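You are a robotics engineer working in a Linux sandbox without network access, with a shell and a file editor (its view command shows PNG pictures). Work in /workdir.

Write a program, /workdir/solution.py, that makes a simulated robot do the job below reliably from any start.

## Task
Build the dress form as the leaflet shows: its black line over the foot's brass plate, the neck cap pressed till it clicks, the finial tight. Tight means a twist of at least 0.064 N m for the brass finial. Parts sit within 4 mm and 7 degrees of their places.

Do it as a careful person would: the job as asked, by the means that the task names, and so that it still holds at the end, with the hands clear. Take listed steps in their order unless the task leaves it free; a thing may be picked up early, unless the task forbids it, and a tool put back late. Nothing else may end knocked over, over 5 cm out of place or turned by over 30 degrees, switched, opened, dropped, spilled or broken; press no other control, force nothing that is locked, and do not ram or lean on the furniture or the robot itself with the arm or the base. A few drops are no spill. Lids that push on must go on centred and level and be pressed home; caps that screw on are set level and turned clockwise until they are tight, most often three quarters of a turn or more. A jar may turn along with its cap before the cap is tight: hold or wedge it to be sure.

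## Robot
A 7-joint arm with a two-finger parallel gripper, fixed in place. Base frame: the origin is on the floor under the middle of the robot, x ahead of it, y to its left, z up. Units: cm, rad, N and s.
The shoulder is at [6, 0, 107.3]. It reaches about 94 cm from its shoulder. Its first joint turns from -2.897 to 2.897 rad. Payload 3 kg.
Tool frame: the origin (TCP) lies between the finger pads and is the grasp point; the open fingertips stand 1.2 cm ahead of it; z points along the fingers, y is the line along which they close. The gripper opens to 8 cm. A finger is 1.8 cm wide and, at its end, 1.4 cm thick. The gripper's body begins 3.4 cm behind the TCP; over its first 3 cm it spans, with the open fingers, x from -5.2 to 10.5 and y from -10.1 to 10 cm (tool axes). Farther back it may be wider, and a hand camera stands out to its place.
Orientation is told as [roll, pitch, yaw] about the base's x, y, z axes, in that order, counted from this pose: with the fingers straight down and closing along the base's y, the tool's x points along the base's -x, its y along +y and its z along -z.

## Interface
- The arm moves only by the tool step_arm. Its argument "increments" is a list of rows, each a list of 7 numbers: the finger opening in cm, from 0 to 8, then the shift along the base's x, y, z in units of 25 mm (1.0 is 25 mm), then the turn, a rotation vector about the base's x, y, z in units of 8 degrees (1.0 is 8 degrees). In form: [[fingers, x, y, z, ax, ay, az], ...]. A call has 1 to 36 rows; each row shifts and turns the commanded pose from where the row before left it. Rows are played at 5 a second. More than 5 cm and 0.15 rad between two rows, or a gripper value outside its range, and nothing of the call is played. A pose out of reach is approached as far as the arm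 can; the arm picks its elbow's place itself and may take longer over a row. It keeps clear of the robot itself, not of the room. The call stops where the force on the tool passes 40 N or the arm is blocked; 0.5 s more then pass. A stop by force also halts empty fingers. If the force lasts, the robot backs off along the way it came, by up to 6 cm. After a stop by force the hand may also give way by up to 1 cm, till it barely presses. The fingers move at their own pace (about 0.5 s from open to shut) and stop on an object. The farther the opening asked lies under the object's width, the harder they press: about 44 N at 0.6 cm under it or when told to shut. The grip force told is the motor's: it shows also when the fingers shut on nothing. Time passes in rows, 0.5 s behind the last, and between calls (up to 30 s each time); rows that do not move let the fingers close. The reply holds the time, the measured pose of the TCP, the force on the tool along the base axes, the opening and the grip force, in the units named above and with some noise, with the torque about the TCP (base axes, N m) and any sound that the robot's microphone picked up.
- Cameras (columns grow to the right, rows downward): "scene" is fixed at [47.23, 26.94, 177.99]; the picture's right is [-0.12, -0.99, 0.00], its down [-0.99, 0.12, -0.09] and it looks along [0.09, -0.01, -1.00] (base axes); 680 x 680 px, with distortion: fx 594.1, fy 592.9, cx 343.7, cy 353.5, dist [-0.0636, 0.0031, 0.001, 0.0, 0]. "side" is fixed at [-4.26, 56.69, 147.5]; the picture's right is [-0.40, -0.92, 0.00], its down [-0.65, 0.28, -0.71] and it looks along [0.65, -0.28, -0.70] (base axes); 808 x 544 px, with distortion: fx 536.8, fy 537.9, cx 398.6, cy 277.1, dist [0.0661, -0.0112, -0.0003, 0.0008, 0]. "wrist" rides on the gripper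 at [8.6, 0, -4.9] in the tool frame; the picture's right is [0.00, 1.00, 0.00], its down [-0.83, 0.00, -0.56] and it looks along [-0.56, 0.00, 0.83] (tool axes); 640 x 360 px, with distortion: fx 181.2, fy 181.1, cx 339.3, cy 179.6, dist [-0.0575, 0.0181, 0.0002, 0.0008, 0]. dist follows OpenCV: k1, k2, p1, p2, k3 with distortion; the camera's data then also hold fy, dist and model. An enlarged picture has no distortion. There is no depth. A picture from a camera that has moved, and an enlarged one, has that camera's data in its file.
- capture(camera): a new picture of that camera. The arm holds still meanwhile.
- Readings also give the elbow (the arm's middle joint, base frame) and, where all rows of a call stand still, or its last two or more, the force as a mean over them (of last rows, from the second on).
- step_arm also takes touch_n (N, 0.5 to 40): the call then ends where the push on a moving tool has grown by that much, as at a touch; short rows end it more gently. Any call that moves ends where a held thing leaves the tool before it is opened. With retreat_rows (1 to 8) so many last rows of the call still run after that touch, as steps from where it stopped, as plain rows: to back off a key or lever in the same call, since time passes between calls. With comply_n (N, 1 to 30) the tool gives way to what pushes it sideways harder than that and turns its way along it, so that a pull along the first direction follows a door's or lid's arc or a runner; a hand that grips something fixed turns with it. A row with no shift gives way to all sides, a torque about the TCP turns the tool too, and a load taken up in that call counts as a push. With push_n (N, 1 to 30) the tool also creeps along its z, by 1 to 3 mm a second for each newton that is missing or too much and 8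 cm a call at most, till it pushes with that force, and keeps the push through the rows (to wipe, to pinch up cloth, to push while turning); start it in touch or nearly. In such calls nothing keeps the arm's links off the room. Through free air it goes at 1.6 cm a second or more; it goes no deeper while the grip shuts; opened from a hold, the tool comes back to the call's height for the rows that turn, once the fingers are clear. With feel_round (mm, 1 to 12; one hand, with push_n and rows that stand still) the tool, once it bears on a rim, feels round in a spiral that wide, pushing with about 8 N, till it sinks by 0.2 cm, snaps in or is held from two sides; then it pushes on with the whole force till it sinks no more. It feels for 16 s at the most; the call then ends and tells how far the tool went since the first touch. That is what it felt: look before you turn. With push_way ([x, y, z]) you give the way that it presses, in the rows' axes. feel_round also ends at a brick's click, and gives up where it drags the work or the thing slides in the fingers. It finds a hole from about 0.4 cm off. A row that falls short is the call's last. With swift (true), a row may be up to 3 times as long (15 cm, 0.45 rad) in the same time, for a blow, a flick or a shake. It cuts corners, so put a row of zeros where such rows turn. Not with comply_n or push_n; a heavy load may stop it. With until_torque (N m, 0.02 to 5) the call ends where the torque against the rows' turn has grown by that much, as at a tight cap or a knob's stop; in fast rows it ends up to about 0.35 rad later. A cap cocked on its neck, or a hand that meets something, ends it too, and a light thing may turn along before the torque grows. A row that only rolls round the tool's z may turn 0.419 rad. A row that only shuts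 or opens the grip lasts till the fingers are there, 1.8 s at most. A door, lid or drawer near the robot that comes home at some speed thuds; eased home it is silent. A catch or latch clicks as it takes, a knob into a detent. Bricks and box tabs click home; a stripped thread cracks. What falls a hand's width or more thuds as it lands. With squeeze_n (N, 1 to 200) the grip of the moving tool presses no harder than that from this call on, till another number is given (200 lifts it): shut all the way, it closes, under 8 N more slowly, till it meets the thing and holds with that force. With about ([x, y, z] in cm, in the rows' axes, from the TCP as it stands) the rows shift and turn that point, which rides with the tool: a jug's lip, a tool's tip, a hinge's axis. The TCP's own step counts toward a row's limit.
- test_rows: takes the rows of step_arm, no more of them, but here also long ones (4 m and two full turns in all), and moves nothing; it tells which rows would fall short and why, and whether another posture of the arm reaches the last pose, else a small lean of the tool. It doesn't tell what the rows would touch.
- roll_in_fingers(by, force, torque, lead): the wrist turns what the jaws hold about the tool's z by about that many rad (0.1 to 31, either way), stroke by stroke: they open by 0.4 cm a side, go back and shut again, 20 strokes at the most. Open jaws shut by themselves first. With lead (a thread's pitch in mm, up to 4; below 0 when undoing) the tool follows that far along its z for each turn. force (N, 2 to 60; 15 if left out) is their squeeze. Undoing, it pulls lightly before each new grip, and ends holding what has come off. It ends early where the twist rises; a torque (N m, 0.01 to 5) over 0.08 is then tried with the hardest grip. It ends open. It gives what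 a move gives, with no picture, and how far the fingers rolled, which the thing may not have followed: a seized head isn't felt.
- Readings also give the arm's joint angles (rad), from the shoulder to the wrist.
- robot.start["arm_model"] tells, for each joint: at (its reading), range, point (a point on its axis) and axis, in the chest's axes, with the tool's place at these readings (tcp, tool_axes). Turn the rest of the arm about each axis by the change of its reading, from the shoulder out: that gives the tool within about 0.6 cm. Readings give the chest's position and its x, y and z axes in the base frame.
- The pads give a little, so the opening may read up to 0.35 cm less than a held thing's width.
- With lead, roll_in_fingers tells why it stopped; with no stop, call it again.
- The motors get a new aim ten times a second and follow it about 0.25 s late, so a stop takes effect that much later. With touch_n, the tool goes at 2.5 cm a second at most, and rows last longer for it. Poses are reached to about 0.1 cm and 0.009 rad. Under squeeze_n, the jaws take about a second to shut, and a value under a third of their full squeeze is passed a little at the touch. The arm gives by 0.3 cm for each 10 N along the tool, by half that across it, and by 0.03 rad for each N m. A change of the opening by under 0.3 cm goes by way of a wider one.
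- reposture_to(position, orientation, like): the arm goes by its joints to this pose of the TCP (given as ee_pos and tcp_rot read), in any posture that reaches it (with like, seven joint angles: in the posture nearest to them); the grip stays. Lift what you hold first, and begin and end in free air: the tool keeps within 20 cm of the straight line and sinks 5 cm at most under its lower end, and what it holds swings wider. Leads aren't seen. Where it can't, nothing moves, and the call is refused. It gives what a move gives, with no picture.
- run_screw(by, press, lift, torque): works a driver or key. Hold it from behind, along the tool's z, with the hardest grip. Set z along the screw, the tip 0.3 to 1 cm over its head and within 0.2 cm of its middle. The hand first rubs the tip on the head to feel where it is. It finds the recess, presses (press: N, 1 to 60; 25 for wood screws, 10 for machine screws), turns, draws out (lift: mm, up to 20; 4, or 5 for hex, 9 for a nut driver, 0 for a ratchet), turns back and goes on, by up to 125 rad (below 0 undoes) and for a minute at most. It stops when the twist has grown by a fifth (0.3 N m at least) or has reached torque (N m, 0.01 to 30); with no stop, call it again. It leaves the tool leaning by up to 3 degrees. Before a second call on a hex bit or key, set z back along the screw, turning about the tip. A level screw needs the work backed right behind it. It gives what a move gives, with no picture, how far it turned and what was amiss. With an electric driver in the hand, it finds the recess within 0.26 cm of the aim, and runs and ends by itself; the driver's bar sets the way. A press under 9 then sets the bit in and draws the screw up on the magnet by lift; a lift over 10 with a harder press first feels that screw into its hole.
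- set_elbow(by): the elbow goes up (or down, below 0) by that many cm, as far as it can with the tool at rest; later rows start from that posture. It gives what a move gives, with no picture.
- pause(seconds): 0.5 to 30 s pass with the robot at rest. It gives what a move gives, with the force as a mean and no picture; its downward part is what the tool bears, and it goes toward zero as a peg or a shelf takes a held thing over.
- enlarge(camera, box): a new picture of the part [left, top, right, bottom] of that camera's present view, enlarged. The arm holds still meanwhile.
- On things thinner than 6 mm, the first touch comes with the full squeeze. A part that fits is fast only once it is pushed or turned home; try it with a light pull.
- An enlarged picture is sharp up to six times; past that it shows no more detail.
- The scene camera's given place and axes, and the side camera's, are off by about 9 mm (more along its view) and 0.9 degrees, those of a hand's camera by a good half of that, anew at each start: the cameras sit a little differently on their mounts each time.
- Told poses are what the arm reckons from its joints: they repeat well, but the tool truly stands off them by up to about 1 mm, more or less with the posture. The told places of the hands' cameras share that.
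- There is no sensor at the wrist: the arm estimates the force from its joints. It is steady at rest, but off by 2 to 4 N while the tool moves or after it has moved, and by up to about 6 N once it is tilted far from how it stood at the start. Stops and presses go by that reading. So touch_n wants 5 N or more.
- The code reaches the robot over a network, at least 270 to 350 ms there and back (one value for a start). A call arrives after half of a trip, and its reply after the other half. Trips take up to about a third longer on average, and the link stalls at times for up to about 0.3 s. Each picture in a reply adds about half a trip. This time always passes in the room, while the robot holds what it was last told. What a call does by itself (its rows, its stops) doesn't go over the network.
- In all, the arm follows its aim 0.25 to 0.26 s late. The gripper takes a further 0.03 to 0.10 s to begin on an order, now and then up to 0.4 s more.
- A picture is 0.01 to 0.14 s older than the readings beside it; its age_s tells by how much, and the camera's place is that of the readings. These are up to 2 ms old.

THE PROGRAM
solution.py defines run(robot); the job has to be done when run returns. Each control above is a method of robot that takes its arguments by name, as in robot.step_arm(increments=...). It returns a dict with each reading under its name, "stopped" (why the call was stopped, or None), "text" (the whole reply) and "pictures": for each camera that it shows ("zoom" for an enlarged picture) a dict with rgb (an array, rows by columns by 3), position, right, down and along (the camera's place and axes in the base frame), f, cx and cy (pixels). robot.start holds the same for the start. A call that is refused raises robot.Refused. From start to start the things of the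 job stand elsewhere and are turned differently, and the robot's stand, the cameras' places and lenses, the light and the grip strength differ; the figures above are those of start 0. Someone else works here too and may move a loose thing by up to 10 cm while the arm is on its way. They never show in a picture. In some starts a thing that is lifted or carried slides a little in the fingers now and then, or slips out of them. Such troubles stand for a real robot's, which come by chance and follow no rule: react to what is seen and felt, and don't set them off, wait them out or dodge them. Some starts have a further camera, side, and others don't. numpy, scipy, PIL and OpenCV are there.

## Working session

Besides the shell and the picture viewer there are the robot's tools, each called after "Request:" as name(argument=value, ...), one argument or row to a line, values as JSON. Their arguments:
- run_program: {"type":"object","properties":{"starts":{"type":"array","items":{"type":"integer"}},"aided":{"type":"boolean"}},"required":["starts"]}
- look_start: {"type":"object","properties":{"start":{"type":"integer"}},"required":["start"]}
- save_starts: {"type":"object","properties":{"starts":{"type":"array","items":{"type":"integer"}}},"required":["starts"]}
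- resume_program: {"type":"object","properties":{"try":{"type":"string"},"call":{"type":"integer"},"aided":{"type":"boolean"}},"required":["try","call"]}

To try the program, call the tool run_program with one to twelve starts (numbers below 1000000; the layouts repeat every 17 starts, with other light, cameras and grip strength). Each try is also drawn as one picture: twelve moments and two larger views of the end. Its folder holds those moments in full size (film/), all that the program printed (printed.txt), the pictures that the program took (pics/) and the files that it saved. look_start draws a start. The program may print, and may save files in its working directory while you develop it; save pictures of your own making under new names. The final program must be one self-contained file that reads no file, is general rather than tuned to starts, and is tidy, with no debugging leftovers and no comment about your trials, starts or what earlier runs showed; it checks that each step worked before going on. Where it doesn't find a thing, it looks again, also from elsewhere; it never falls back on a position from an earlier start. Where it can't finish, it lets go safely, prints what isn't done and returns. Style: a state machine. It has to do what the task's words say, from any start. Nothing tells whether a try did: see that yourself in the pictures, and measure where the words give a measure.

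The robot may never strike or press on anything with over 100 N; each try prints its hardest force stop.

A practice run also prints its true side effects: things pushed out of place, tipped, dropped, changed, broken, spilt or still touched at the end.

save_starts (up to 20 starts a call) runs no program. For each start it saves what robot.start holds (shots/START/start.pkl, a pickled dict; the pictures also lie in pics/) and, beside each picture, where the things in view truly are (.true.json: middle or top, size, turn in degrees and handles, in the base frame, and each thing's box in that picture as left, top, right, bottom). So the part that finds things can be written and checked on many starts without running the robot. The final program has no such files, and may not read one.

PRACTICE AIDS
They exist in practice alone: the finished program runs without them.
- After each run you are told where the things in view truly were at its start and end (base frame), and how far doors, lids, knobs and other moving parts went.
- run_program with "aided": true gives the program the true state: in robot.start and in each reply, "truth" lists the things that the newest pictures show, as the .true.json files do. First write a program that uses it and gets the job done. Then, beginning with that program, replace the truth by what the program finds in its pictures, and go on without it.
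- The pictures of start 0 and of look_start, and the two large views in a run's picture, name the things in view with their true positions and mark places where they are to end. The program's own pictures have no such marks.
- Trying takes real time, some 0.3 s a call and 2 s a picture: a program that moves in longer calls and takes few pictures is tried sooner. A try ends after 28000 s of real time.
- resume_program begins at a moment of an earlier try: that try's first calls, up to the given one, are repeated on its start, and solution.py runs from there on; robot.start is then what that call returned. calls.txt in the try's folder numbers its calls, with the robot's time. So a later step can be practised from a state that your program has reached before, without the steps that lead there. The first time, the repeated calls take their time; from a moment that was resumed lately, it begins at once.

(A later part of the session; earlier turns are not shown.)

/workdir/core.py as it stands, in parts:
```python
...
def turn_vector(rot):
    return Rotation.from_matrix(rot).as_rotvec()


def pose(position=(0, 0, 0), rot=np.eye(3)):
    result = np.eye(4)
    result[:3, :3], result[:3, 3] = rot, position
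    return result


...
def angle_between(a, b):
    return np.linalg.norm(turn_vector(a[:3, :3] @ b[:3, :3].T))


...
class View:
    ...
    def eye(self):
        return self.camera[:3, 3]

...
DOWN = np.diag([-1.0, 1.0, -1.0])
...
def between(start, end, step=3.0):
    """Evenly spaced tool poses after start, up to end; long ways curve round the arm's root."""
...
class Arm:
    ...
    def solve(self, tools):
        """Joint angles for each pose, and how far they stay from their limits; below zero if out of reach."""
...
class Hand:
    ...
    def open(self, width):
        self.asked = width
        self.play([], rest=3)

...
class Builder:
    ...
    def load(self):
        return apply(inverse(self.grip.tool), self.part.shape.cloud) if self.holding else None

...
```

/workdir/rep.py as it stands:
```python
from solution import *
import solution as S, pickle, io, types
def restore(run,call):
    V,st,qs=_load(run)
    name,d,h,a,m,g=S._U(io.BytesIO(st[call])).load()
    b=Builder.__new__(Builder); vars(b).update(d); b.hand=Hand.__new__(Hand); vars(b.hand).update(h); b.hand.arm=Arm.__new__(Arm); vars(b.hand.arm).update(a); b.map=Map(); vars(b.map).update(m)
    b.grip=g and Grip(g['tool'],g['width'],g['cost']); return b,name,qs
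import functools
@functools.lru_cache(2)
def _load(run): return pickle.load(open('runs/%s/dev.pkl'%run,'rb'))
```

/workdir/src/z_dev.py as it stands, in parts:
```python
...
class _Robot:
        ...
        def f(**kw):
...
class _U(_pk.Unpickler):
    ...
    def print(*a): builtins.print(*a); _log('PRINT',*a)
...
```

```bash
cd /workdir && grep -v "^   fit\|^   in_hand\|rightway" runs/020_start145*/log.txt | cut -c1-200 | sed -n 141,200p; python t19.py 020 | tail -40
```

```text
== #277 t=564 real 845 CHOOSE waist section  j3 -0.22 dq 0.22 
== #277 t=564 real 845 INSPECT bust section  j3 -0.22 dq 0.22 
   recognise bust section 0.74 [0.74] moved [ 0.05  0.05 -0.05] err [-0.03  0.03 -0.07] yaw -0.2 tilt 0.3/0 cpu 0.3
   recognise bust section 0.77 [0.82 0.71] moved [-0.01 -0.01 -0.  ] err [-0.04  0.03 -0.07] yaw 0.5 tilt 0.4/0 cpu 0.5
== #282 t=575 real 858 PLAN bust section  j3 -0.02 dq 0.03 
== #282 t=575 real 859 GRASP bust section  j3 -0.02 dq 0.03 grip pitch 12 cost 1.0
     #288 step_arm {'touch_n': 6} [65.85, 21.96, 80.43] F [-0.7, 0.4, 0.1] open 3.75 
   creep from [ 0.38 -0.48  2.87] to [ 0.03  0.06 -0.02] turn [ 0.18  0.04 -0.12]
     #289 step_arm {'squeeze_n': 40} [65.86, 21.97, 80.46] F [0.7, 0.5, 0.3] open 1.54 
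== #290 t=594 real 878 CARRY bust section  j3 -0.14 dq 0.15 
== #293 t=600 real 890 SEAT bust section  j3 0.08 dq 0.08 
     #301 step_arm {'touch_n': 6} [50.66, 26.89, 100.42] F [-0.8, -1.3, 1.9] open 1.54 stopped in row 7: the force on the tool changed by as much as was asked; the commanded pose now lies on the row's
   creep from [ 0.04 -0.06  2.79] to [0.03 0.01 2.37] turn [-0.01  0.02  0.19]
     #302 step_arm {'push_n': 10} [50.67, 26.88, 98.64] F [-0.8, -0.8, -0.5] open 1.54 
== #304 t=617 real 923 INSPECT bust section  j3 0.08 dq 0.08 
   recognise bust section 0.65 [0.65] moved [-0.06 -0.   -0.11] err [-0.13  0.03 -0.13] yaw -0.7 tilt 0.4/0 cpu 0.3
   recognise bust section 0.70 [0.76 0.64] moved [ 0.02 -0.01 -0.01] err [-0.11  0.02 -0.14] yaw -0.3 tilt 0.5/0 cpu 0.4
== #308 t=625 real 934 CHOOSE bust section  j3 -0.18 dq 0.19 
== #308 t=625 real 934 INSPECT shoulder section  j3 -0.18 dq 0.19 
   recognise shoulder section 0.84 [0.84] moved [ 0.02 -0.02 -0.07] err [-0.08  0.05 -0.11] yaw 0.7 tilt 0.2/0 cpu 0.3
   recognise shoulder section 0.80 [0.79 0.82] moved [-0.02 -0.02  0.04] err [-0.1   0.04 -0.06] yaw 0.7 tilt 0.1/0 cpu 0.5
== #315 t=639 real 951 PLAN shoulder section  j3 0.07 dq 0.06 
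== #315 t=639 real 951 GRASP shoulder section  j3 0.07 dq 0.06 grip pitch 0 cost 0.1
     #321 step_arm {'touch_n': 6} [18.78, 50.23, 80.0] F [-0.2, -1.6, -0.3] open 4.81 
   creep from [0.05 0.01 2.97] to [ 0.01 -0.03 -0.02] turn [-0.33  0.09 -0.13]
     #322 step_arm {'squeeze_n': 40} [18.77, 50.22, 80.01] F [0.0, -0.7, -0.6] open 2.62 
== #323 t=658 real 970 CARRY shoulder section  j3 0.02 dq 0.02 
== #328 t=670 real 990 SEAT shoulder section  j3 -0.16 dq 0.16 
     #336 step_arm {'touch_n': 6} [50.65, 26.93, 102.26] F [0.7, -2.1, 1.7] open 2.59 stopped in row 23: the force on the tool changed by as much as was asked; the commanded pose now lies on the row's
   creep from [-0.03  0.01  2.79] to [ 0.03 -0.02  0.42] turn [-0.13 -0.02  0.05]
== #338 t=686 real 1019 INSPECT shoulder section  j3 -0.15 dq 0.15 
   recognise shoulder section 0.70 [0.7] moved [0.02 0.04 0.06] err [-0.01  0.04 -0.14] yaw -0.0 tilt 0.2/0 cpu 0.3
   recognise shoulder section 0.73 [0.81 0.65] moved [-0.07 -0.    0.04] err [-0.07  0.04 -0.1 ] yaw -0.1 tilt 0.2/0 cpu 0.4
== #343 t=695 real 1030 CHOOSE shoulder section  j3 0.01 dq 0.01 
== #343 t=695 real 1030 INSPECT neck cap  j3 0.01 dq 0.01 
   recognise neck cap 0.92 [0.92] moved [-0.01  0.11  0.07] err [-0.    0.16 -0.1 ] yaw 0.0 tilt 32.0/31 cpu 0.1
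   recognise neck cap 0.87 [0.83 0.91] moved [-0.   -0.04  0.05] err [-0.01  0.12 -0.05] yaw 0.0 tilt 32.2/31 cpu 0.2
== #348 t=707 real 1043 PLAN neck cap  j3 0.00 dq 0.00 
== #348 t=707 real 1044 GRASP neck cap  j3 0.00 dq 0.00 grip pitch 24 cost 1.4
     #354 step_arm {'touch_n': 6} [64.27, -2.12, 75.96] F [0.7, -1.1, 2.6] open 5.0 
   creep from [-0.46 -0.22  3.02] to [-0.1  -0.03 -0.07] turn [ 0.33  0.07 -0.21]
     #355 step_arm {'squeeze_n': 40} [64.28, -2.12, 75.99] F [1.0, -1.5, 2.0] open 2.81 
== #356 t=723 real 1060 CARRY neck cap  j3 0.06 dq 0.08 
== #359 t=730 real 1072 SEAT neck cap  j3 0.06 dq 0.06 
     #367 step_arm {'touch_n': 6} [50.69, 26.97, 104.55] F [-1.5, -1.1, 0.4] open 2.81 stopped in row 13: the force on the tool changed by as much as was asked; the commanded pose now lies on the row'
   creep from [-0.   -0.    1.51] to [0.04 0.01 0.44] turn [0.   0.05 0.03]
== #369 t=745 real 1099 INSPECT neck cap  j3 0.07 dq 0.07 
   recognise neck cap 0.89 [0.89] moved [ 0.07  0.02 -0.02] err [-0.06  0.05 -0.16] yaw 0.0 tilt 0.9/0 cpu 0.1
   recognise neck cap 0.86 [0.87 0.84] moved [-0.01 -0.    0.05] err [-0.08  0.02 -0.11] yaw 0.0 tilt 0.6/0 cpu 0.3
== #374 t=753 real 1109 PRESS neck cap  j3 0.10 dq 0.11 
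     #381 step_arm {'touch_n': 6} [50.73, 26.97, 105.65] F [-1.4, -0.6, 0.9] open 1.11 heard: snap | stopped in row 9: the force on the tool changed by as much as was asked; the commanded pose now lie
   creep from [0.04 0.03 1.17] to [0.   0.05 0.71] turn [ 0.11 -0.03  0.34]
     #382 step_arm {'push_n': 24} [50.79, 27.0, 105.58] F [-1.1, -1.2, 23.7] open 1.11 
== #384 t=773 real 1134 INSPECT neck cap  j3 -0.07 dq 0.07 
   recognise neck cap 0.90 [0.9] moved [ 0.03  0.04 -0.06] err [-0.05  0.09 -0.17] yaw 0.0 tilt 1.0/0 cpu 0.2
   recognise neck cap 0.88 [0.92 0.83] moved [-0.01 -0.05  0.1 ] err [-0.07  0.02 -0.06] yaw 0.0 tilt 0.5/0 cpu 0.2
== #388 t=779 real 1142 CHOOSE neck cap  j3 -0.23 dq 0.23 
== #388 t=779 real 1142 INSPECT finial  j3 -0.23 dq 0.23 
   recognise finial 0.84 [0.84] moved [ 0.1  -0.03  0.  ] err [-0.04  0.08 -0.16] yaw 0.0 tilt 0.8/0 cpu 0.1
   recognise finial 0.84 [0.85 0.82] moved [ 0.05  0.03 -0.05] err [ 0.01  0.1  -0.21] yaw 0.0 tilt 0.6/0 cpu 0.2
start136 320 RECOVER dq 0.81 j3 -0.56 minj6 1.46 j5travel 0.00 gap 55.5 ideal 69.8 r 36 j2 -0.78
start136 321 RECOVER dq 0.81 j3 -0.56 minj6 1.46 j5travel 0.00 gap 55.5 ideal 69.8 r 36 j2 -0.78
start137 30 CALIBRATE dq 0.72 j3 -0.74 minj6 0.99 j5travel 0.36 gap 24.5 ideal 24.5 r 70 j2 0.76
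start139 125 INSPECT dq 0.55 j3 0.55 minj6 0.11 j5travel 1.47 gap 33.3 ideal 33.4 r 41 j2 0.01
start139 126 INSPECT dq 0.55 j3 0.55 minj6 0.16 j5travel 0.00 gap 33.4 ideal 33.4 r 41 j2 0.01
start139 275 INSPECT dq 0.59 j3 0.60 minj6 0.43 j5travel 0.73 gap 16.6 ideal 16.5 r 63 j2 0.51
start139 352 INSPECT dq 1.00 j3 -0.93 minj6 0.14 j5travel 0.86 gap 4.1 ideal 10.6 r 52 j2 0.46
start141 134 INSPECT dq 0.61 j3 0.60 minj6 0.25 j5travel 0.61 gap 24.8 ideal 24.8 r 35 j2 -0.14
start141 322 INSPECT dq 0.81 j3 0.73 minj6 0.17 j5travel 1.14 gap 31.2 ideal 28.3 r 50 j2 0.30
start141 367 INSPECT dq 1.26 j3 -1.26 minj6 0.04 j5travel 1.75 gap 18.1 ideal 18.1 r 36 j2 -0.23
start143 169 INSPECT dq 0.64 j3 0.64 minj6 0.43 j5travel 0.46 gap 11.9 ideal 11.9 r 66 j2 0.61
start143 204 INSPECT dq 0.72 j3 -0.66 minj6 0.57 j5travel 0.55 gap 10.6 ideal 13.6 r 71 j2 0.75
start143 382 VERIFY dq 0.60 j3 0.59 minj6 0.54 j5travel 0.83 gap 17.5 ideal 17.5 r 55 j2 -0.30
start144 23 CALIBRATE dq 0.66 j3 -0.65 minj6 -0.01 j5travel 0.91 gap 29.4 ideal 29.4 r 53 j2 0.37
start144 32 CALIBRATE dq 0.59 j3 -0.60 minj6 0.81 j5travel 0.12 gap 26.1 ideal 26.1 r 56 j2 0.44
start144 85 INSPECT dq 0.64 j3 0.63 minj6 0.72 j5travel 0.16 gap 24.3 ideal 24.3 r 63 j2 0.49
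start145 24 SEEK dq 0.74 j3 0.60 minj6 1.44 j5travel 0.07 gap 99.0 ideal 99.0 r 43 j2 -0.47
start145 31 CALIBRATE dq 1.03 j3 -0.68 minj6 1.44 j5travel 0.02 gap 99.0 ideal 99.0 r 35 j2 -0.94
start145 35 CALIBRATE dq 0.90 j3 -0.56 minj6 0.12 j5travel 0.95 gap 99.0 ideal 99.0 r 40 j2 -0.41
start145 118 SEEK dq 0.78 j3 -0.56 minj6 1.40 j5travel 0.05 gap 65.4 ideal 73.7 r 36 j2 -0.77
start145 119 SEEK dq 0.78 j3 -0.56 minj6 1.41 j5travel 0.00 gap 65.4 ideal 73.7 r 36 j2 -0.77
start145 120 SEEK dq 0.78 j3 -0.56 minj6 1.41 j5travel 0.00 gap 65.4 ideal 73.7 r 36 j2 -0.77
start145 121 RECOVER dq 0.78 j3 -0.56 minj6 1.41 j5travel 0.00 gap 65.4 ideal 73.7 r 36 j2 -0.77
start145 123 INSPECT dq 1.01 j3 -0.98 minj6 0.88 j5travel 0.09 gap 52.7 ideal 52.8 r 51 j2 -0.24
start145 163 GRASP dq 0.60 j3 -0.60 minj6 0.69 j5travel 0.12 gap 22.9 ideal 23.0 r 59 j2 0.45
start145 220 INSPECT dq 0.67 j3 -0.63 minj6 0.81 j5travel 0.43 gap 19.9 ideal 19.9 r 80 j2 1.04
start145 249 INSPECT dq 0.60 j3 0.61 minj6 0.47 j5travel 0.61 gap 26.6 ideal 28.8 r 67 j2 0.63
start145 393 INSPECT dq 1.76 j3 -0.85 minj6 -0.06 j5travel 1.99 gap -6.9 ideal 4.2 r 63 j2 0.78
start146 103 INSPECT dq 0.66 j3 -0.63 minj6 0.53 j5travel 0.42 gap 12.2 ideal 12.2 r 76 j2 0.98
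start146 335 GRASP dq 0.69 j3 -0.63 minj6 0.34 j5travel 0.90 gap 16.6 ideal 21.3 r 54 j2 0.42
start146 444 VERIFY dq 0.85 j3 0.81 minj6 0.58 j5travel 0.93 gap 17.6 ideal 17.5 r 56 j2 -0.14
start147 256 INSPECT dq 0.66 j3 -0.54 minj6 0.35 j5travel 0.46 gap 1.1 ideal 4.8 r 65 j2 0.59
start147 392 VERIFY dq 0.77 j3 0.73 minj6 0.64 j5travel 1.09 gap 17.4 ideal 17.4 r 51 j2 -0.49
start148 347 VERIFY dq 0.82 j3 0.78 minj6 0.57 j5travel 0.90 gap 17.7 ideal 17.6 r 56 j2 -0.13
start150 21 CALIBRATE dq 0.58 j3 -0.59 minj6 0.07 j5travel 0.97 gap 18.3 ideal 18.3 r 66 j2 0.69
start150 122 INSPECT dq 0.62 j3 0.60 minj6 0.45 j5travel 0.51 gap 22.7 ideal 22.6 r 44 j2 0.11
start152 62 INSPECT dq 0.59 j3 0.58 minj6 0.09 j5travel 1.05 gap 23.5 ideal 23.5 r 46 j2 0.16
start152 187 INSPECT dq 0.63 j3 0.64 minj6 0.32 j5travel 0.69 gap 23.4 ideal 23.4 r 59 j2 0.43
start152 198 CARRY dq 0.60 j3 -0.59 minj6 0.86 j5travel 0.01 gap 18.3 ideal 18.4 r 62 j2 0.33
3565 min j6 percentiles [-0.01  0.03  0.08  0.21  0.32]
```

```bash
cd /workdir && cat > t21.py <<'EOF'
from rep import *
import glob,sys
def follow(arm,joints,tools,w=1.0,lam=1e-3):
    out=[];joints=np.array([joints])
    for tool in tools:
        for _ in range(3):
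            points, axes, place, rot = arm.place(joints)
            error = np.hstack([(tool[:3, 3] - place) / 30, turn_vector(tool[:3, :3] @ rot.transpose(0, 2, 1))])
            slopes = np.concatenate([np.cross(axes, place[:, None] - points) / 30, axes], axis=2)
            step = (slopes @ np.linalg.solve(slopes.transpose(0, 2, 1) @ slopes + lam * np.eye(6), error[..., None]))[..., 0]
            joints=np.clip(joints+step,arm.low,arm.high)
        out.append(joints[0])
    return np.array(out)
rows=[]
for d in sorted(glob.glob('runs/020_start*'))[2:9]:
    run=d.split('/')[1]; V,st,qs=pickle.load(open(d+'/dev.pkl','rb')); b,_,_=restore(run,sorted(st)[1]); arm=b.hand.arm
    prev=None
    for c,p,rot,q,el,t in qs:
        tool=pose(p,Rotation.from_euler('xyz',rot).as_matrix()@DOWN); q=np.array(q)
        if prev is not None and (np.linalg.norm((tool-prev[0])[:3,3])>3 or angle_between(tool,prev[0])>0.2):
            path=between(prev[0],tool,1.5); f=follow(arm,prev[1],path); ideal=arm.solve([tool])[0][0]
            rows.append((np.abs(q-ideal).max(),np.abs(f[-1]-ideal).max(),np.abs(f[-1]-q).max(),q[2],f[-1][2],prev[1][2]))
            if rows[-1][0]>0.6 or rows[-1][2]>0.3: print(run,c,np.array(rows[-1]),'j6',f[:,5].min().round(2))
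        prev=(tool,q)
A=np.array(rows); print(len(A),np.percentile(A[:,2],[50,75,90,95,99]),np.percentile(A[:,0],[50,75,90,95,99]))
EOF
python t21.py | tail -50
```

```text
020_start139 3 [ 0.61  0.6   0.   -0.47 -0.47  0.01] j6 1.21
020_start139 352 [ 1.    0.98  0.04 -0.93 -0.91 -0.19] j6 0.17
020_start141 3 [ 0.62  0.61  0.01 -0.48 -0.47  0.03] j6 1.21
020_start141 134 [0.61 0.59 0.01 0.6  0.59 0.23] j6 0.26
020_start141 322 [ 0.81  0.75  0.08  0.73  0.68 -0.06] j6 0.17
020_start141 367 [ 1.26  1.23  0.07 -1.26 -1.23  0.09] j6 0.05
020_start143 3 [ 0.61  0.61  0.   -0.44 -0.44 -0.2 ] j6 1.23
020_start143 169 [0.64 0.65 0.01 0.64 0.65 0.13] j6 0.48
020_start143 204 [ 0.72  0.72  0.   -0.66 -0.66 -0.21] j6 0.61
020_start143 382 [0.6  0.61 0.   0.59 0.59 0.24] j6 0.53
020_start144 3 [ 0.65  0.64  0.   -0.48 -0.48  0.01] j6 1.22
020_start144 23 [ 0.66  0.7   0.04 -0.65 -0.68  0.06] j6 0.01
020_start144 63 [ 0.6   0.59  0.01  0.48  0.47 -0.06] j6 0.33
020_start144 85 [0.64 0.64 0.   0.63 0.63 0.53] j6 0.74
020_start144 153 [0.61 0.6  0.01 0.52 0.52 0.03] j6 0.52
020_start145 24 [0.74 0.75 0.01 0.6  0.61 0.35] j6 1.49
020_start145 26 [ 0.67  0.39  1.06 -0.49  0.29  0.03] j6 1.41
020_start145 30 [ 0.78  0.69  0.09 -0.52 -0.47 -0.49] j6 1.51
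020_start145 31 [ 1.03  1.25  0.21 -0.68 -0.75 -0.52] j6 1.6
020_start145 35 [ 0.9   0.89  0.01 -0.56 -0.56 -0.07] j6 0.03
020_start145 118 [ 0.78  0.32  1.1  -0.56  0.24  0.02] j6 1.41
020_start145 122 [ 0.79  0.79  0.   -0.53 -0.53 -0.56] j6 1.52
020_start145 123 [ 1.01  1.39  0.43 -0.98 -1.3  -0.53] j6 1.01
020_start145 163 [ 0.6   0.59  0.01 -0.6  -0.59 -0.25] j6 0.73
020_start145 220 [ 0.67  0.66  0.01 -0.63 -0.62 -0.22] j6 0.86
020_start145 393 [ 1.76  1.78  0.02 -0.85 -0.86  0.23] j6 -0.04
020_start145 412 [ 0.64  0.63  0.    0.48  0.48 -0.15] j6 1.02
020_start146 3 [ 0.66  0.66  0.   -0.51 -0.51  0.01] j6 1.22
020_start146 5 [ 0.6   0.61  0.   -0.43 -0.44  0.01] j6 1.32
020_start146 103 [ 0.66  0.66  0.01 -0.63 -0.64 -0.19] j6 0.57
020_start146 335 [ 0.69  0.67  0.01 -0.63 -0.62 -0.02] j6 0.35
020_start146 444 [0.85 0.86 0.01 0.81 0.82 0.02] j6 0.59
020_start147 256 [ 0.66  0.66  0.   -0.54 -0.54 -0.17] j6 0.42
020_start147 392 [ 0.77  0.77  0.    0.73  0.73 -0.01] j6 0.63
1156 [0.01 0.02 0.04 0.06 0.11] [0.15 0.28 0.43 0.52 0.76]
```

```bash
cd /workdir && ls runs/020_start144; cat runs/020_start144/printed.txt; grep -v "^   fit\|^   in_hand\|rightway" runs/020_start144/log.txt | cut -c1-200 | sed -n 1,75p
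```

```text
calls.txt
dev.pkl
film
film.png
log.txt
overview_14.jpg
overview_81.jpg
pics
printed.txt
solution.py
pin cushion, inspect: it is not where it was thought to be
The dress form is built.
real 1789 s, clock 1043, calls 433
== #1 t=0 real 0 START foot  j3 0.00 dq 2.49 
== #2 t=2 real 2 SEEK foot  j3 0.01 dq 0.01 
   located foot [39.05 40.05 74.03] tilt 3 err [-2.09 -0.66  0.01] yaw 0.9 tilt 2.8/0
   located pin cushion [26.06 59.36 74.25] tilt 8 err [-1.44 -1.25 -0.54] yaw 0.0 tilt 8.4/0
   located post in its holder [34.93 57.99 74.34] tilt 0 err [-1.67 -1.19 -0.58] yaw -1.0 tilt 0.1/0
   located oval plate [10.08 61.82 77.04] tilt 140 err [-1.11 -0.69 -0.27] yaw 53.2 tilt 140.1/11
   located hip section [77.82 18.77 74.35] tilt 13 err [-3.21 -0.5  -0.41] yaw 1.7 tilt 12.9/14
   located waist section [21.08 68.73 74.09] tilt 0 err [-1.15 -1.25 -0.75] yaw -1.9 tilt 0.3/0
   located bust section [58.63 23.79 73.97] tilt 1 err [-2.24 -0.62 -0.87] yaw -1.0 tilt 1.0/0
   located shoulder section [42.05 66.1  74.21] tilt 1 err [-1.76 -1.4  -0.61] yaw -1.7 tilt 1.2/0
   located neck cap [52.73 51.25 74.3 ] tilt 2 err [-2.6  -1.23  0.35] yaw 0.0 tilt 2.5/0
   located finial [67.74 39.   74.36] tilt 1 err [-2.77 -1.   -0.55] yaw 0.0 tilt 1.4/0
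== #14 t=10 real 222 CALIBRATE foot  j3 -0.15 dq 0.20 
   recognise foot 0.84 [0.84] moved [2.64 0.49 0.58] err [ 0.47 -0.16  0.59] yaw 0.3 tilt 0.8/0 cpu 0.3
   calib [-0.04 -0.48  0.29] [0.35 0.49 0.11] [0.83 0.75] err [-0.23 -0.32 -0.01] yaw 0.4 tilt 0.0/0
   calib [ 0.04 -0.47  0.6 ] [0.05 0.41 0.17] [0.83 0.73 0.76] err [-0.   -0.02 -0.01] yaw 0.1 tilt 0.1/0
   calib [ 0.03 -0.53  0.62] [-0.01  0.39  0.11] [0.83 0.72 0.75 0.73] err [ 0.03 -0.04 -0.04] yaw 0.1 tilt 0.1/0
   calib [ 0.03 -0.53  0.63] [-0.01  0.39  0.05] [0.83 0.72 0.74 0.73 0.75] err [ 0.04 -0.04 -0.04] yaw 0.2 tilt 0.1/0
   calib [-0.02 -0.51  0.61] [-0.02  0.44  0.23] [0.84 0.72 0.71 0.74 0.71 0.73] err [ 0.04 -0.02 -0.01] yaw 0.3 tilt 0.1/0
   calib [-0.02 -0.5   0.62] [-0.01  0.45  0.22] [0.84 0.72 0.71 0.74 0.72 0.73 0.76] err [ 0.04 -0.02 -0.  ] yaw 0.4 tilt 0.2/0
== #37 t=93 real 333 CHOOSE foot  j3 -0.18 dq 0.17 
== #37 t=93 real 333 INSPECT neck cap staging j3 -0.18 dq 0.17 
   recognise neck cap 0.88 [0.88] moved [ 0.51  0.51 -0.36] err [ 0.1  -0.08 -0.01] yaw 0.0 tilt 1.3/0 cpu 0.1
   recognise neck cap 0.89 [0.9  0.88] moved [-0.06  0.03  0.08] err [ 0.03 -0.06  0.07] yaw 0.0 tilt 0.9/0 cpu 0.3
== #42 t=124 real 357 PLAN neck cap staging j3 0.00 dq 0.01 
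== #42 t=124 real 373 GRASP neck cap staging j3 0.00 dq 0.01 grip pitch 0 cost 0.0
     #47 step_arm {'touch_n': 6} [55.29, 52.52, 75.38] F [-1.1, 0.1, -0.8] open 4.99 
   creep from [ 0.08 -0.04  2.98] to [-0.02  0.06  0.03] turn [-0.05 -0.08 -0.3 ]
     #48 step_arm {'squeeze_n': 40} [55.28, 52.52, 75.36] F [-1.8, -0.7, -0.1] open 2.81 
== #49 t=150 real 396 CARRY neck cap staging j3 -0.09 dq 0.10 
== #54 t=159 real 413 PUT_ASIDE neck cap staging j3 -0.00 dq 0.00 lean 0
     #57 step_arm {'touch_n': 6} [69.68, 10.83, 76.09] F [0.7, -1.1, -0.3] open 2.81 stopped in row 12: the force on the tool changed by as much as was asked; the commanded pose now lies on the row's 
   creep from [0.02 0.05 2.2 ] to [-0.02  0.01  1.15] turn [ 0.28 -0.14  0.09]
== #59 t=169 real 426 CHOOSE neck cap staging j3 0.01 dq 0.01 
== #59 t=169 real 426 INSPECT pin cushion  j3 0.01 dq 0.01 
   recognise pin cushion 0.08 [0.08] moved [ 3.47 -0.42  0.62] err [16.1  -7.66  0.07] yaw 0.0 tilt 11.4/0 cpu 0.4
   recognise pin cushion 0.11 [0.12 0.1 ] moved [-1.66  1.77 -0.29] err [11.07 -5.16 -0.87] yaw 0.0 tilt 19.0/0 cpu 0.8
PRINT pin cushion, inspect: it is not where it was thought to be
== #65 t=184 real 445 RECOVER pin cushion  j3 0.01 dq 0.01 
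== #67 t=188 real 450 CHOOSE pin cushion  j3 -0.01 dq 0.02 
== #67 t=188 real 450 SEEK pin cushion  j3 -0.01 dq 0.02 
   located pin cushion [14.65 66.17 74.12] tilt 5 err [-1.   -1.27 -0.67] yaw 0.0 tilt 4.6/0
   located shoulder section [31.2  70.68 74.22] tilt 1 err [-1.4  -1.43 -0.6 ] yaw -2.0 tilt 1.2/0
   located waist section [10.74 76.15 73.87] tilt 1 err [-0.78 -1.28 -0.97] yaw -0.9 tilt 0.8/0
   located oval plate [-0.94 70.54 73.86] tilt 7 err [-0.7  -1.16 -0.8 ] yaw 0.5 tilt 7.3/9
   located post [23.03 63.69 74.4 ] tilt 0 err [-1.26 -1.27 -0.52] yaw 2.3 tilt 0.4/0
== #81 t=204 real 489 INSPECT pin cushion  j3 -0.17 dq 0.23 
   recognise pin cushion 0.83 [0.83] moved [-0.9   0.16  0.75] err [ 0.06 -0.07  0.08] yaw 0.0 tilt 0.4/0 cpu 0.1
   recognise pin cushion 0.82 [0.84 0.8 ] moved [ 0.08 -0.02 -0.07] err [ 0.13 -0.09  0.01] yaw 0.0 tilt 0.1/0 cpu 0.3
== #91 t=242 real 520 PLAN pin cushion  j3 -0.01 dq 0.01 
== #91 t=242 real 521 GRASP pin cushion  j3 -0.01 dq 0.01 grip pitch 0 cost 0.0
     #97 step_arm {'touch_n': 6} [15.93, 67.43, 76.12] F [0.4, 0.1, 0.1] open 8.0 
   creep from [-0.04 -0.03  3.04] to [ 0.07  0.   -0.05] turn [-0.06 -0.07 -0.36]
     #98 step_arm {'squeeze_n': 12} [15.91, 67.43, 76.14] F [-0.1, -0.6, -0.8] open 5.68 
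== #99 t=260 real 538 CARRY pin cushion  j3 -0.00 dq 0.01 
== #103 t=268 real 550 SEAT pin cushion  j3 0.01 dq 0.01 
     #111 step_arm {'touch_n': 6} [41.18, 40.63, 77.7] F [0.6, 0.1, -0.9] open 5.68 stopped in row 10: the force on the tool changed by as much as was asked; the commanded pose now lies on the row's l
   creep from [-0.06  0.01  1.19] to [ 0.06 -0.    0.47] turn [0.1  0.   0.26]
== #113 t=282 real 571 INSPECT pin cushion  j3 0.03 dq 0.03 
   recognise pin cushion 0.83 [0.83] moved [-0.04 -0.09  0.1 ] err [ 0.05 -0.22  0.1 ] yaw 0.0 tilt 1.8/0 cpu 0.1
   recognise pin cushion 0.80 [0.83 0.77] moved [ 0.08  0.13 -0.11] err [ 0.12 -0.1  -0.  ] yaw 0.0 tilt 1.1/0 cpu 0.2
== #118 t=290 real 582 CHOOSE pin cushion  j3 0.05 dq 0.04 
== #118 t=290 real 582 INSPECT post  j3 0.05 dq 0.04 
   recognise post 0.72 [0.72] moved [-0.37  0.17  0.32] err [-0.08  0.04 -0.2 ] yaw 4.2 tilt 0.4/0 cpu 0.2
   recognise post 0.68 [0.7  0.66] moved [ 0.1  -0.11  0.2 ] err [ 0.03 -0.07  0.  ] yaw 1.5 tilt 0.1/0 cpu 0.4
== #123 t=301 real 595 PLAN post  j3 -0.00 dq 0.01 
== #123 t=301 real 595 GRASP post  j3 -0.00 dq 0.01 grip pitch 0 cost 0.0
     #128 step_arm {'touch_n': 6} [24.39, 64.97, 84.05] F [-1.0, 0.1, -0.1] open 3.1 
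   creep from [ 0.08 -0.03  2.96] to [-0.02  0.07  0.01] turn [-0.3  -0.25 -0.06]
     #129 step_arm {'squeeze_n': 40} [24.39, 64.97, 84.06] F [-1.1, 0.2, 0.4] open 0.84 
== #130 t=317 real 614 CARRY post  j3 0.04 dq 0.04 
== #135 t=327 real 632 SEAT post  j3 -0.17 dq 0.17 
     #143 step_arm {'touch_n': 6} [41.34, 40.75, 83.98] F [-0.2, 1.0, 0.3] open 0.84 stopped in row 36: the force on the tool changed by as much as was asked; the commanded pose now lies on the row's 
   creep from [-0.02 -0.02  4.33] to [0.02 0.02 0.55] turn [ 0.05  0.15 -0.  ]
== #145 t=346 real 661 INSPECT post  j3 -0.12 dq 0.12 
```

```bash
cd /workdir && python -c "
import cv2,numpy as np
a=cv2.imread('runs/020_start144/overview_14.jpg');b=cv2.imread('runs/020_start144/overview_81.jpg')
cv2.imwrite('v/a.png',cv2.resize(np.hstack([a,b]),None,fx=0.4,fy=0.4,interpolation=cv2.INTER_AREA))"; sed -n 38,62p runs/020_start144/calls.txt | cut -c1-200
```

```text
38 117.5 s step_arm
39 117.9 s enlarge
40 122.1 s step_arm
41 123.7 s reposture_to
42 124.0 s enlarge
43 139.6 s step_arm
44 141.1 s step_arm
45 141.5 s enlarge
46 142.9 s step_arm
47 146.1 s step_arm
48 148.3 s step_arm
49 150.0 s step_arm
50 150.4 s enlarge
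51 154.9 s step_arm
52 156.7 s step_arm
53 158.2 s reposture_to
54 159.4 s step_arm
55 159.8 s enlarge
56 162.5 s step_arm
57 166.0 s step_arm
58 167.6 s step_arm
59 169.4 s step_arm
60 173.9 s step_arm
61 177.1 s step_arm
62 177.5 s enlarge
```

View /workdir/v/a.png

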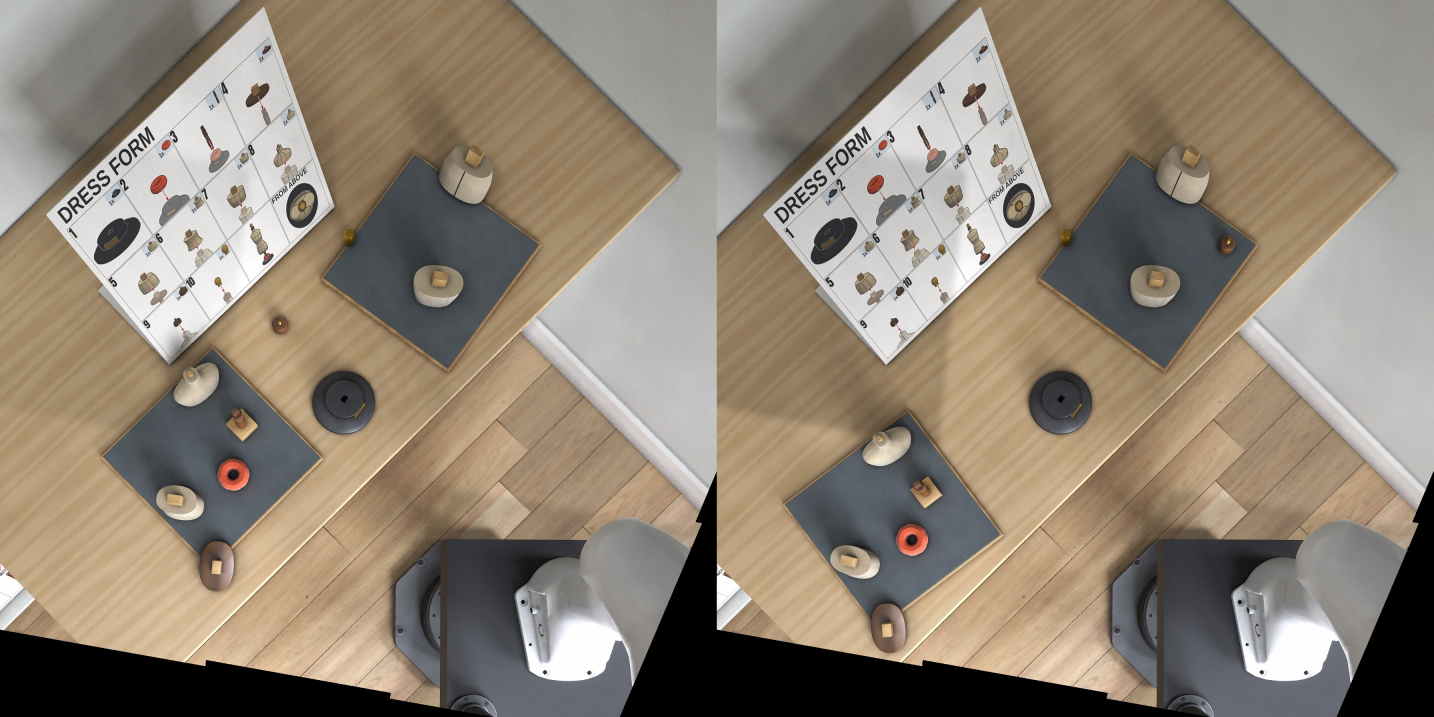

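```bash
cd /workdir && awk '/INSPECT bust section/{f=1} f' runs/020_start146/log.txt | grep -v "rightway" | cut -c1-190 | awk '/INSPECT shoulder/{s=1} /GRASP finial/{s=0} !s' | sed -n 1,95p
```

```text
== #191 t=382 real 617 INSPECT bust section  j3 0.12 dq 0.12 
   recognise bust section 0.71 [0.71] moved [ 0.05  0.04 -0.03] err [ 0.05 -0.04 -0.05] yaw -0.6 tilt 0.4/0 cpu 0.4
   recognise bust section 0.74 [0.78 0.7 ] moved [-0.01  0.02 -0.01] err [ 0.04 -0.04 -0.05] yaw -0.3 tilt 0.2/0 cpu 0.5
== #195 t=392 real 628 PLAN bust section  j3 -0.01 dq 0.02 
== #195 t=392 real 628 GRASP bust section  j3 -0.01 dq 0.02 grip pitch -0 cost 0.0
   fit grasp bust section [0.79] moved [-0.01  0.    0.01] 0.0 err [ 0.05 -0.03 -0.04] yaw -0.3 tilt 0.3/0
     #200 step_arm {'touch_n': 6} [43.63, 23.58, 79.51] F [-0.1, 0.2, 1.1] open 3.78 
   creep from [-0.06 -0.05  3.06] to [ 0.    0.08 -0.02] turn [-0.03 -0.27  0.01]
     #201 step_arm {'squeeze_n': 40} [43.63, 23.57, 79.53] F [-0.3, 0.3, 1.2] open 1.54 
== #202 t=407 real 643 CARRY bust section  j3 -0.21 dq 0.23 
   in_hand 0.79 shift [ 0.1   0.02 -0.03] turn [-0.36 -0.01 -0.17] err [-0.02 -0.06  0.  ] yaw -0.1 tilt 0.1/0
     #204 step_arm {} [44.09, 34.92, 100.37] F [-2.2, 0.0, 0.7] open 0.0 heard: thud | stopped in row 10: the held thing left the tool; the commanded pose is now the measured one
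PRINT bust section, carry: the arm was stopped: stopped in row 10: the held thing left the tool; the commanded pose is now the measured one
== #204 t=410 real 649 RECOVER bust section  j3 -0.12 dq 0.12 
== #206 t=413 real 652 CHOOSE bust section  j3 -0.11 dq 0.11 
== #206 t=413 real 652 INSPECT waist section  j3 -0.11 dq 0.11 
   recognise waist section 0.72 [0.72] moved [-0.03  0.09 -0.09] err [ 0.08  0.04 -0.14] yaw -0.1 tilt 0.4/0 cpu 0.4
   recognise waist section 0.69 [0.68 0.7 ] moved [-0.07 -0.08  0.07] err [ 0.02 -0.03 -0.08] yaw 0.3 tilt 0.2/0 cpu 0.5
== #210 t=421 real 662 CHOOSE waist section  j3 -0.02 dq 0.02 
== #210 t=421 real 662 SEEK bust section  j3 -0.02 dq 0.02 
   located bust section [45.07 27.14 74.06] tilt 2 err [ 0.81 -0.2   0.01] yaw -0.6 tilt 2.3/0
== #224 t=435 real 696 INSPECT bust section  j3 0.01 dq 0.02 
   recognise bust section 0.71 [0.71] moved [-0.08 -0.03 -0.06] err [-0.02  0.   -0.04] yaw -0.2 tilt 0.3/0 cpu 0.4
   recognise bust section 0.74 [0.77 0.7 ] moved [-0.01  0.04 -0.01] err [-0.02  0.01 -0.04] yaw 0.1 tilt 0.2/0 cpu 0.4
== #232 t=462 real 718 PLAN bust section  j3 0.03 dq 0.02 
== #232 t=462 real 718 GRASP bust section  j3 0.03 dq 0.02 grip pitch 0 cost 0.0
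   fit grasp bust section [0.05] moved [0.   0.02 0.  ] 0.1 err [-6.32 -0.28 -0.04] yaw 0.2 tilt 0.3/0
PRINT bust section, grasp: it is no longer where it was measured
== #235 t=466 real 723 RECOVER bust section  j3 -0.10 dq 0.11 
== #237 t=470 real 726 CHOOSE bust section  j3 -0.11 dq 0.11 
== #237 t=470 real 726 INSPECT bust section  j3 -0.11 dq 0.11 
   recognise bust section 0.23 [0.23] moved [-5.55  3.6   5.54] err [-10.71   2.31  -0.44] yaw 164.2 tilt 150.6/0 cpu 3.1
   recognise bust section 0.21 [0.3  0.12] moved [ 4.91 -2.19  5.88] err [-2.09 -0.53  0.78] yaw 162.4 tilt 137.1/0 cpu 5.2
PRINT bust section, inspect: it is not where it was thought to be
== #241 t=481 real 748 RECOVER bust section  j3 -0.02 dq 0.02 
== #243 t=490 real 755 CHOOSE bust section  j3 -0.02 dq 0.02 
== #243 t=490 real 755 SEEK bust section  j3 -0.02 dq 0.02 
   located bust section [51.29 27.33 73.93] tilt 1 err [ 0.81 -0.22 -0.11] yaw -0.4 tilt 1.1/0
== #255 t=498 real 783 INSPECT bust section  j3 -0.15 dq 0.21 
   recognise bust section 0.75 [0.75] moved [0.03 0.07 0.05] err [ 0.02  0.02 -0.05] yaw -0.5 tilt 0.4/0 cpu 0.4
   recognise bust section 0.74 [0.76 0.71] moved [ 0.01 -0.    0.01] err [ 0.03  0.02 -0.04] yaw 0.2 tilt 0.4/0 cpu 0.5
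== #261 t=522 real 804 PLAN bust section  j3 -0.08 dq 0.09 
== #261 t=522 real 804 GRASP bust section  j3 -0.08 dq 0.09 grip pitch 0 cost 0.0
   fit grasp bust section [0.8] moved [-0.02  0.01 -0.  ] -0.0 err [ 0.02  0.04 -0.04] yaw 0.2 tilt 0.4/0
     #266 step_arm {'touch_n': 6} [50.42, 27.66, 79.58] F [-0.3, -0.6, 0.6] open 3.76 
   creep from [-0.    0.07  2.95] to [-0.04 -0.    0.06] turn [-0.01 -0.14  0.18]
     #267 step_arm {'squeeze_n': 40} [50.41, 27.66, 79.58] F [-0.4, -0.7, 0.1] open 1.54 
== #268 t=536 real 818 CARRY bust section  j3 -0.19 dq 0.21 
   in_hand 0.77 shift [0.01 0.01 0.02] turn [ 0.06 -0.14  0.01] err [-0.01 -0.04 -0.03] yaw 0.4 tilt 0.4/0
== #270 t=540 real 828 SEAT bust section  j3 -0.10 dq 0.10 
   in_hand 0.69 shift [-0.03 -0.    0.73] turn [ 0.21  0.05 -0.01] err [-0.04  0.03 -0.02] yaw -0.4 tilt 0.5/0
   fit seat waist section [0.71] moved [-0.01 -0.01  0.  ] -0.0 err [-0.   -0.03 -0.07] yaw 0.3 tilt 0.3/0
     #278 step_arm {'touch_n': 6} [50.43, 40.77, 99.61] F [-1.3, -1.6, 1.6] open 1.47 stopped in row 19: the force on the tool changed by as much as was asked; the commanded pose now lies on
   creep from [ 0.02 -0.    2.8 ] to [-0.05  0.01  0.97] turn [ 0.12 -0.07 -0.27]
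     #279 step_arm {'push_n': 10} [50.44, 40.76, 99.6] F [-1.5, -1.7, 10.5] open 1.47 
     #280 step_arm {'push_n': 10, 'feel_round': 4} [50.57, 40.75, 99.6] F [-0.3, -1.7, 8.2] open 1.47 the tool went since the first touch: [0.1, -0.01, 0.0]
PRINT bust section, seat: it did not go onto its seat
== #280 t=573 real 906 RECOVER bust section  j3 -0.08 dq 0.08 
== #281 t=575 real 910 CARRY bust section  j3 -0.08 dq 0.08 
   in_hand 0.65 shift [-0.01  0.02  0.47] turn [ 0.04  0.07 -0.7 ] err [-0.05 -0.03 -0.05] yaw 1.2 tilt 0.2/0
== #283 t=577 real 916 SEAT bust section  j3 -0.04 dq 0.04 
   in_hand 0.72 shift [-0.01  0.    0.  ] turn [ 0.13 -0.14 -0.26] err [-0.08  0.04 -0.08] yaw 1.4 tilt 0.4/0
   fit seat waist section [0.7] moved [ 0.02 -0.01  0.  ] -0.1 err [ 0.01 -0.04 -0.07] yaw 0.2 tilt 0.4/0
     #291 step_arm {'touch_n': 6} [50.59, 40.76, 99.6] F [-0.3, -0.2, 2.4] open 1.47 stopped in row 23: the force on the tool changed by as much as was asked; the commanded pose now lies on 
   creep from [-0.02 -0.04  2.75] to [0.06 0.02 0.48] turn [-0.01 -0.18 -0.11]
== #293 t=594 real 942 INSPECT bust section  j3 -0.05 dq 0.05 
   recognise bust section 0.69 [0.69] moved [ 0.06 -0.02  0.07] err [ 0.08  0.02 -0.03] yaw -0.5 tilt 1.0/0 cpu 0.4
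   recognise bust section 0.68 [0.67 0.69] moved [-0.02 -0.01 -0.01] err [ 0.08  0.02 -0.03] yaw -0.6 tilt 0.7/0 cpu 0.5
== #297 t=602 real 953 CHOOSE bust section  j3 0.18 dq 0.18 
== #382 t=767 real 1163 GRASP finial  j3 0.00 dq 0.01 grip pitch 24 cost 1.7
   fit grasp finial [0.77] moved [0.04 0.   0.02] 0.0 err [ 0.02  0.02 -0.08] yaw 0.0 tilt 0.6/0
     #389 step_arm {'touch_n': 6} [63.27, 28.64, 76.69] F [-0.2, 0.1, 1.5] open 4.4 
   creep from [ 0.86 -0.9   2.79] to [ 0.07  0.11 -0.08] turn [ 0.01 -0.04  0.01]
     #390 step_arm {'squeeze_n': 40} [63.26, 28.62, 76.67] F [-0.2, 0.1, 1.1] open 2.2 
== #391 t=788 real 1183 CARRY finial  j3 -0.07 dq 0.08 
   in_hand 0.62 shift [0.01 0.01 0.  ] turn [-0.05  0.92 -0.12] err [ 0.05  0.   -0.22] yaw 0.0 tilt 0.6/0
== #393 t=793 real 1194 SEAT finial  j3 0.06 dq 0.06 
   in_hand 0.89 shift [0.   0.   0.13] turn [ 0.06 -0.05  0.15] err [ 0.03  0.01 -0.11] yaw 0.0 tilt 0.4/0
   fit seat neck cap [0.89] moved [ 0.02  0.03 -0.  ] 0.0 err [ 0.09  0.06 -0.06] yaw 0.0 tilt 1.1/0
     #401 step_arm {'touch_n': 6} [50.76, 40.87, 107.4] F [-0.9, -0.3, 2.2] open 2.18 stopped in row 7: the force on the tool changed by as much as was asked; the commanded pose now lies on 
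   creep from [-0.05 -0.    1.12] to [0.11 0.03 0.85] turn [-0.   -0.33 -0.09]
     #402 step_arm {'push_n': 10} [50.8, 40.9, 107.36] F [-1.0, -0.7, 10.4] open 2.18 
     #403 step_arm {'push_n': 10, 'feel_round': 4} [50.86, 40.85, 107.36] F [-0.6, -0.3, 9.2] open 2.18 the tool went since the first touch: [0.09, -0.04, 0.0]
PRINT finial, seat: it did not go onto its seat
== #403 t=822 real 1273 RECOVER finial  j3 0.09 dq 0.08 
== #404 t=824 real 1277 CARRY finial  j3 0.09 dq 0.09 
   in_hand 0.88 shift [ 0. -0. -0.] turn [0.07 0.21 0.18] err [-0.03  0.   -0.09] yaw 0.0 tilt 0.4/0
== #406 t=826 real 1281 SEAT finial  j3 0.08 dq 0.08 
   in_hand 0.89 shift [ 0.  0. -0.] turn [-0.04 -0.1  -0.09] err [ 0.01  0.04 -0.13] yaw 0.0 tilt 0.5/1
   fit seat neck cap [0.9] moved [0. 0. 0.] 0.0 err [-0.    0.06 -0.06] yaw 0.0 tilt 1.1/0
     #414 step_arm {'touch_n': 6} [50.62, 40.85, 107.12] F [1.2, -0.8, 2.0] open 2.18 stopped in row 8: the force on the tool changed by as much as was asked; the commanded pose now lies on 
   creep from [ 0.04 -0.07  1.13] to [-0.03  0.01  0.57] turn [ 0.11  0.3  -0.02]
== #416 t=840 real 1303 INSPECT finial  j3 0.10 dq 0.09 
   recognise finial 0.91 [0.91] moved [ 0.01  0.   -0.02] err [ 0.01 -0.02 -0.06] yaw 0.0 tilt 1.3/0 cpu 0.1
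   recognise finial 0.86 [0.86 0.85] moved [ 0.01 -0.02 -0.01] err [ 0.01 -0.03 -0.08] yaw 0.0 tilt 0.7/0 cpu 0.3
```

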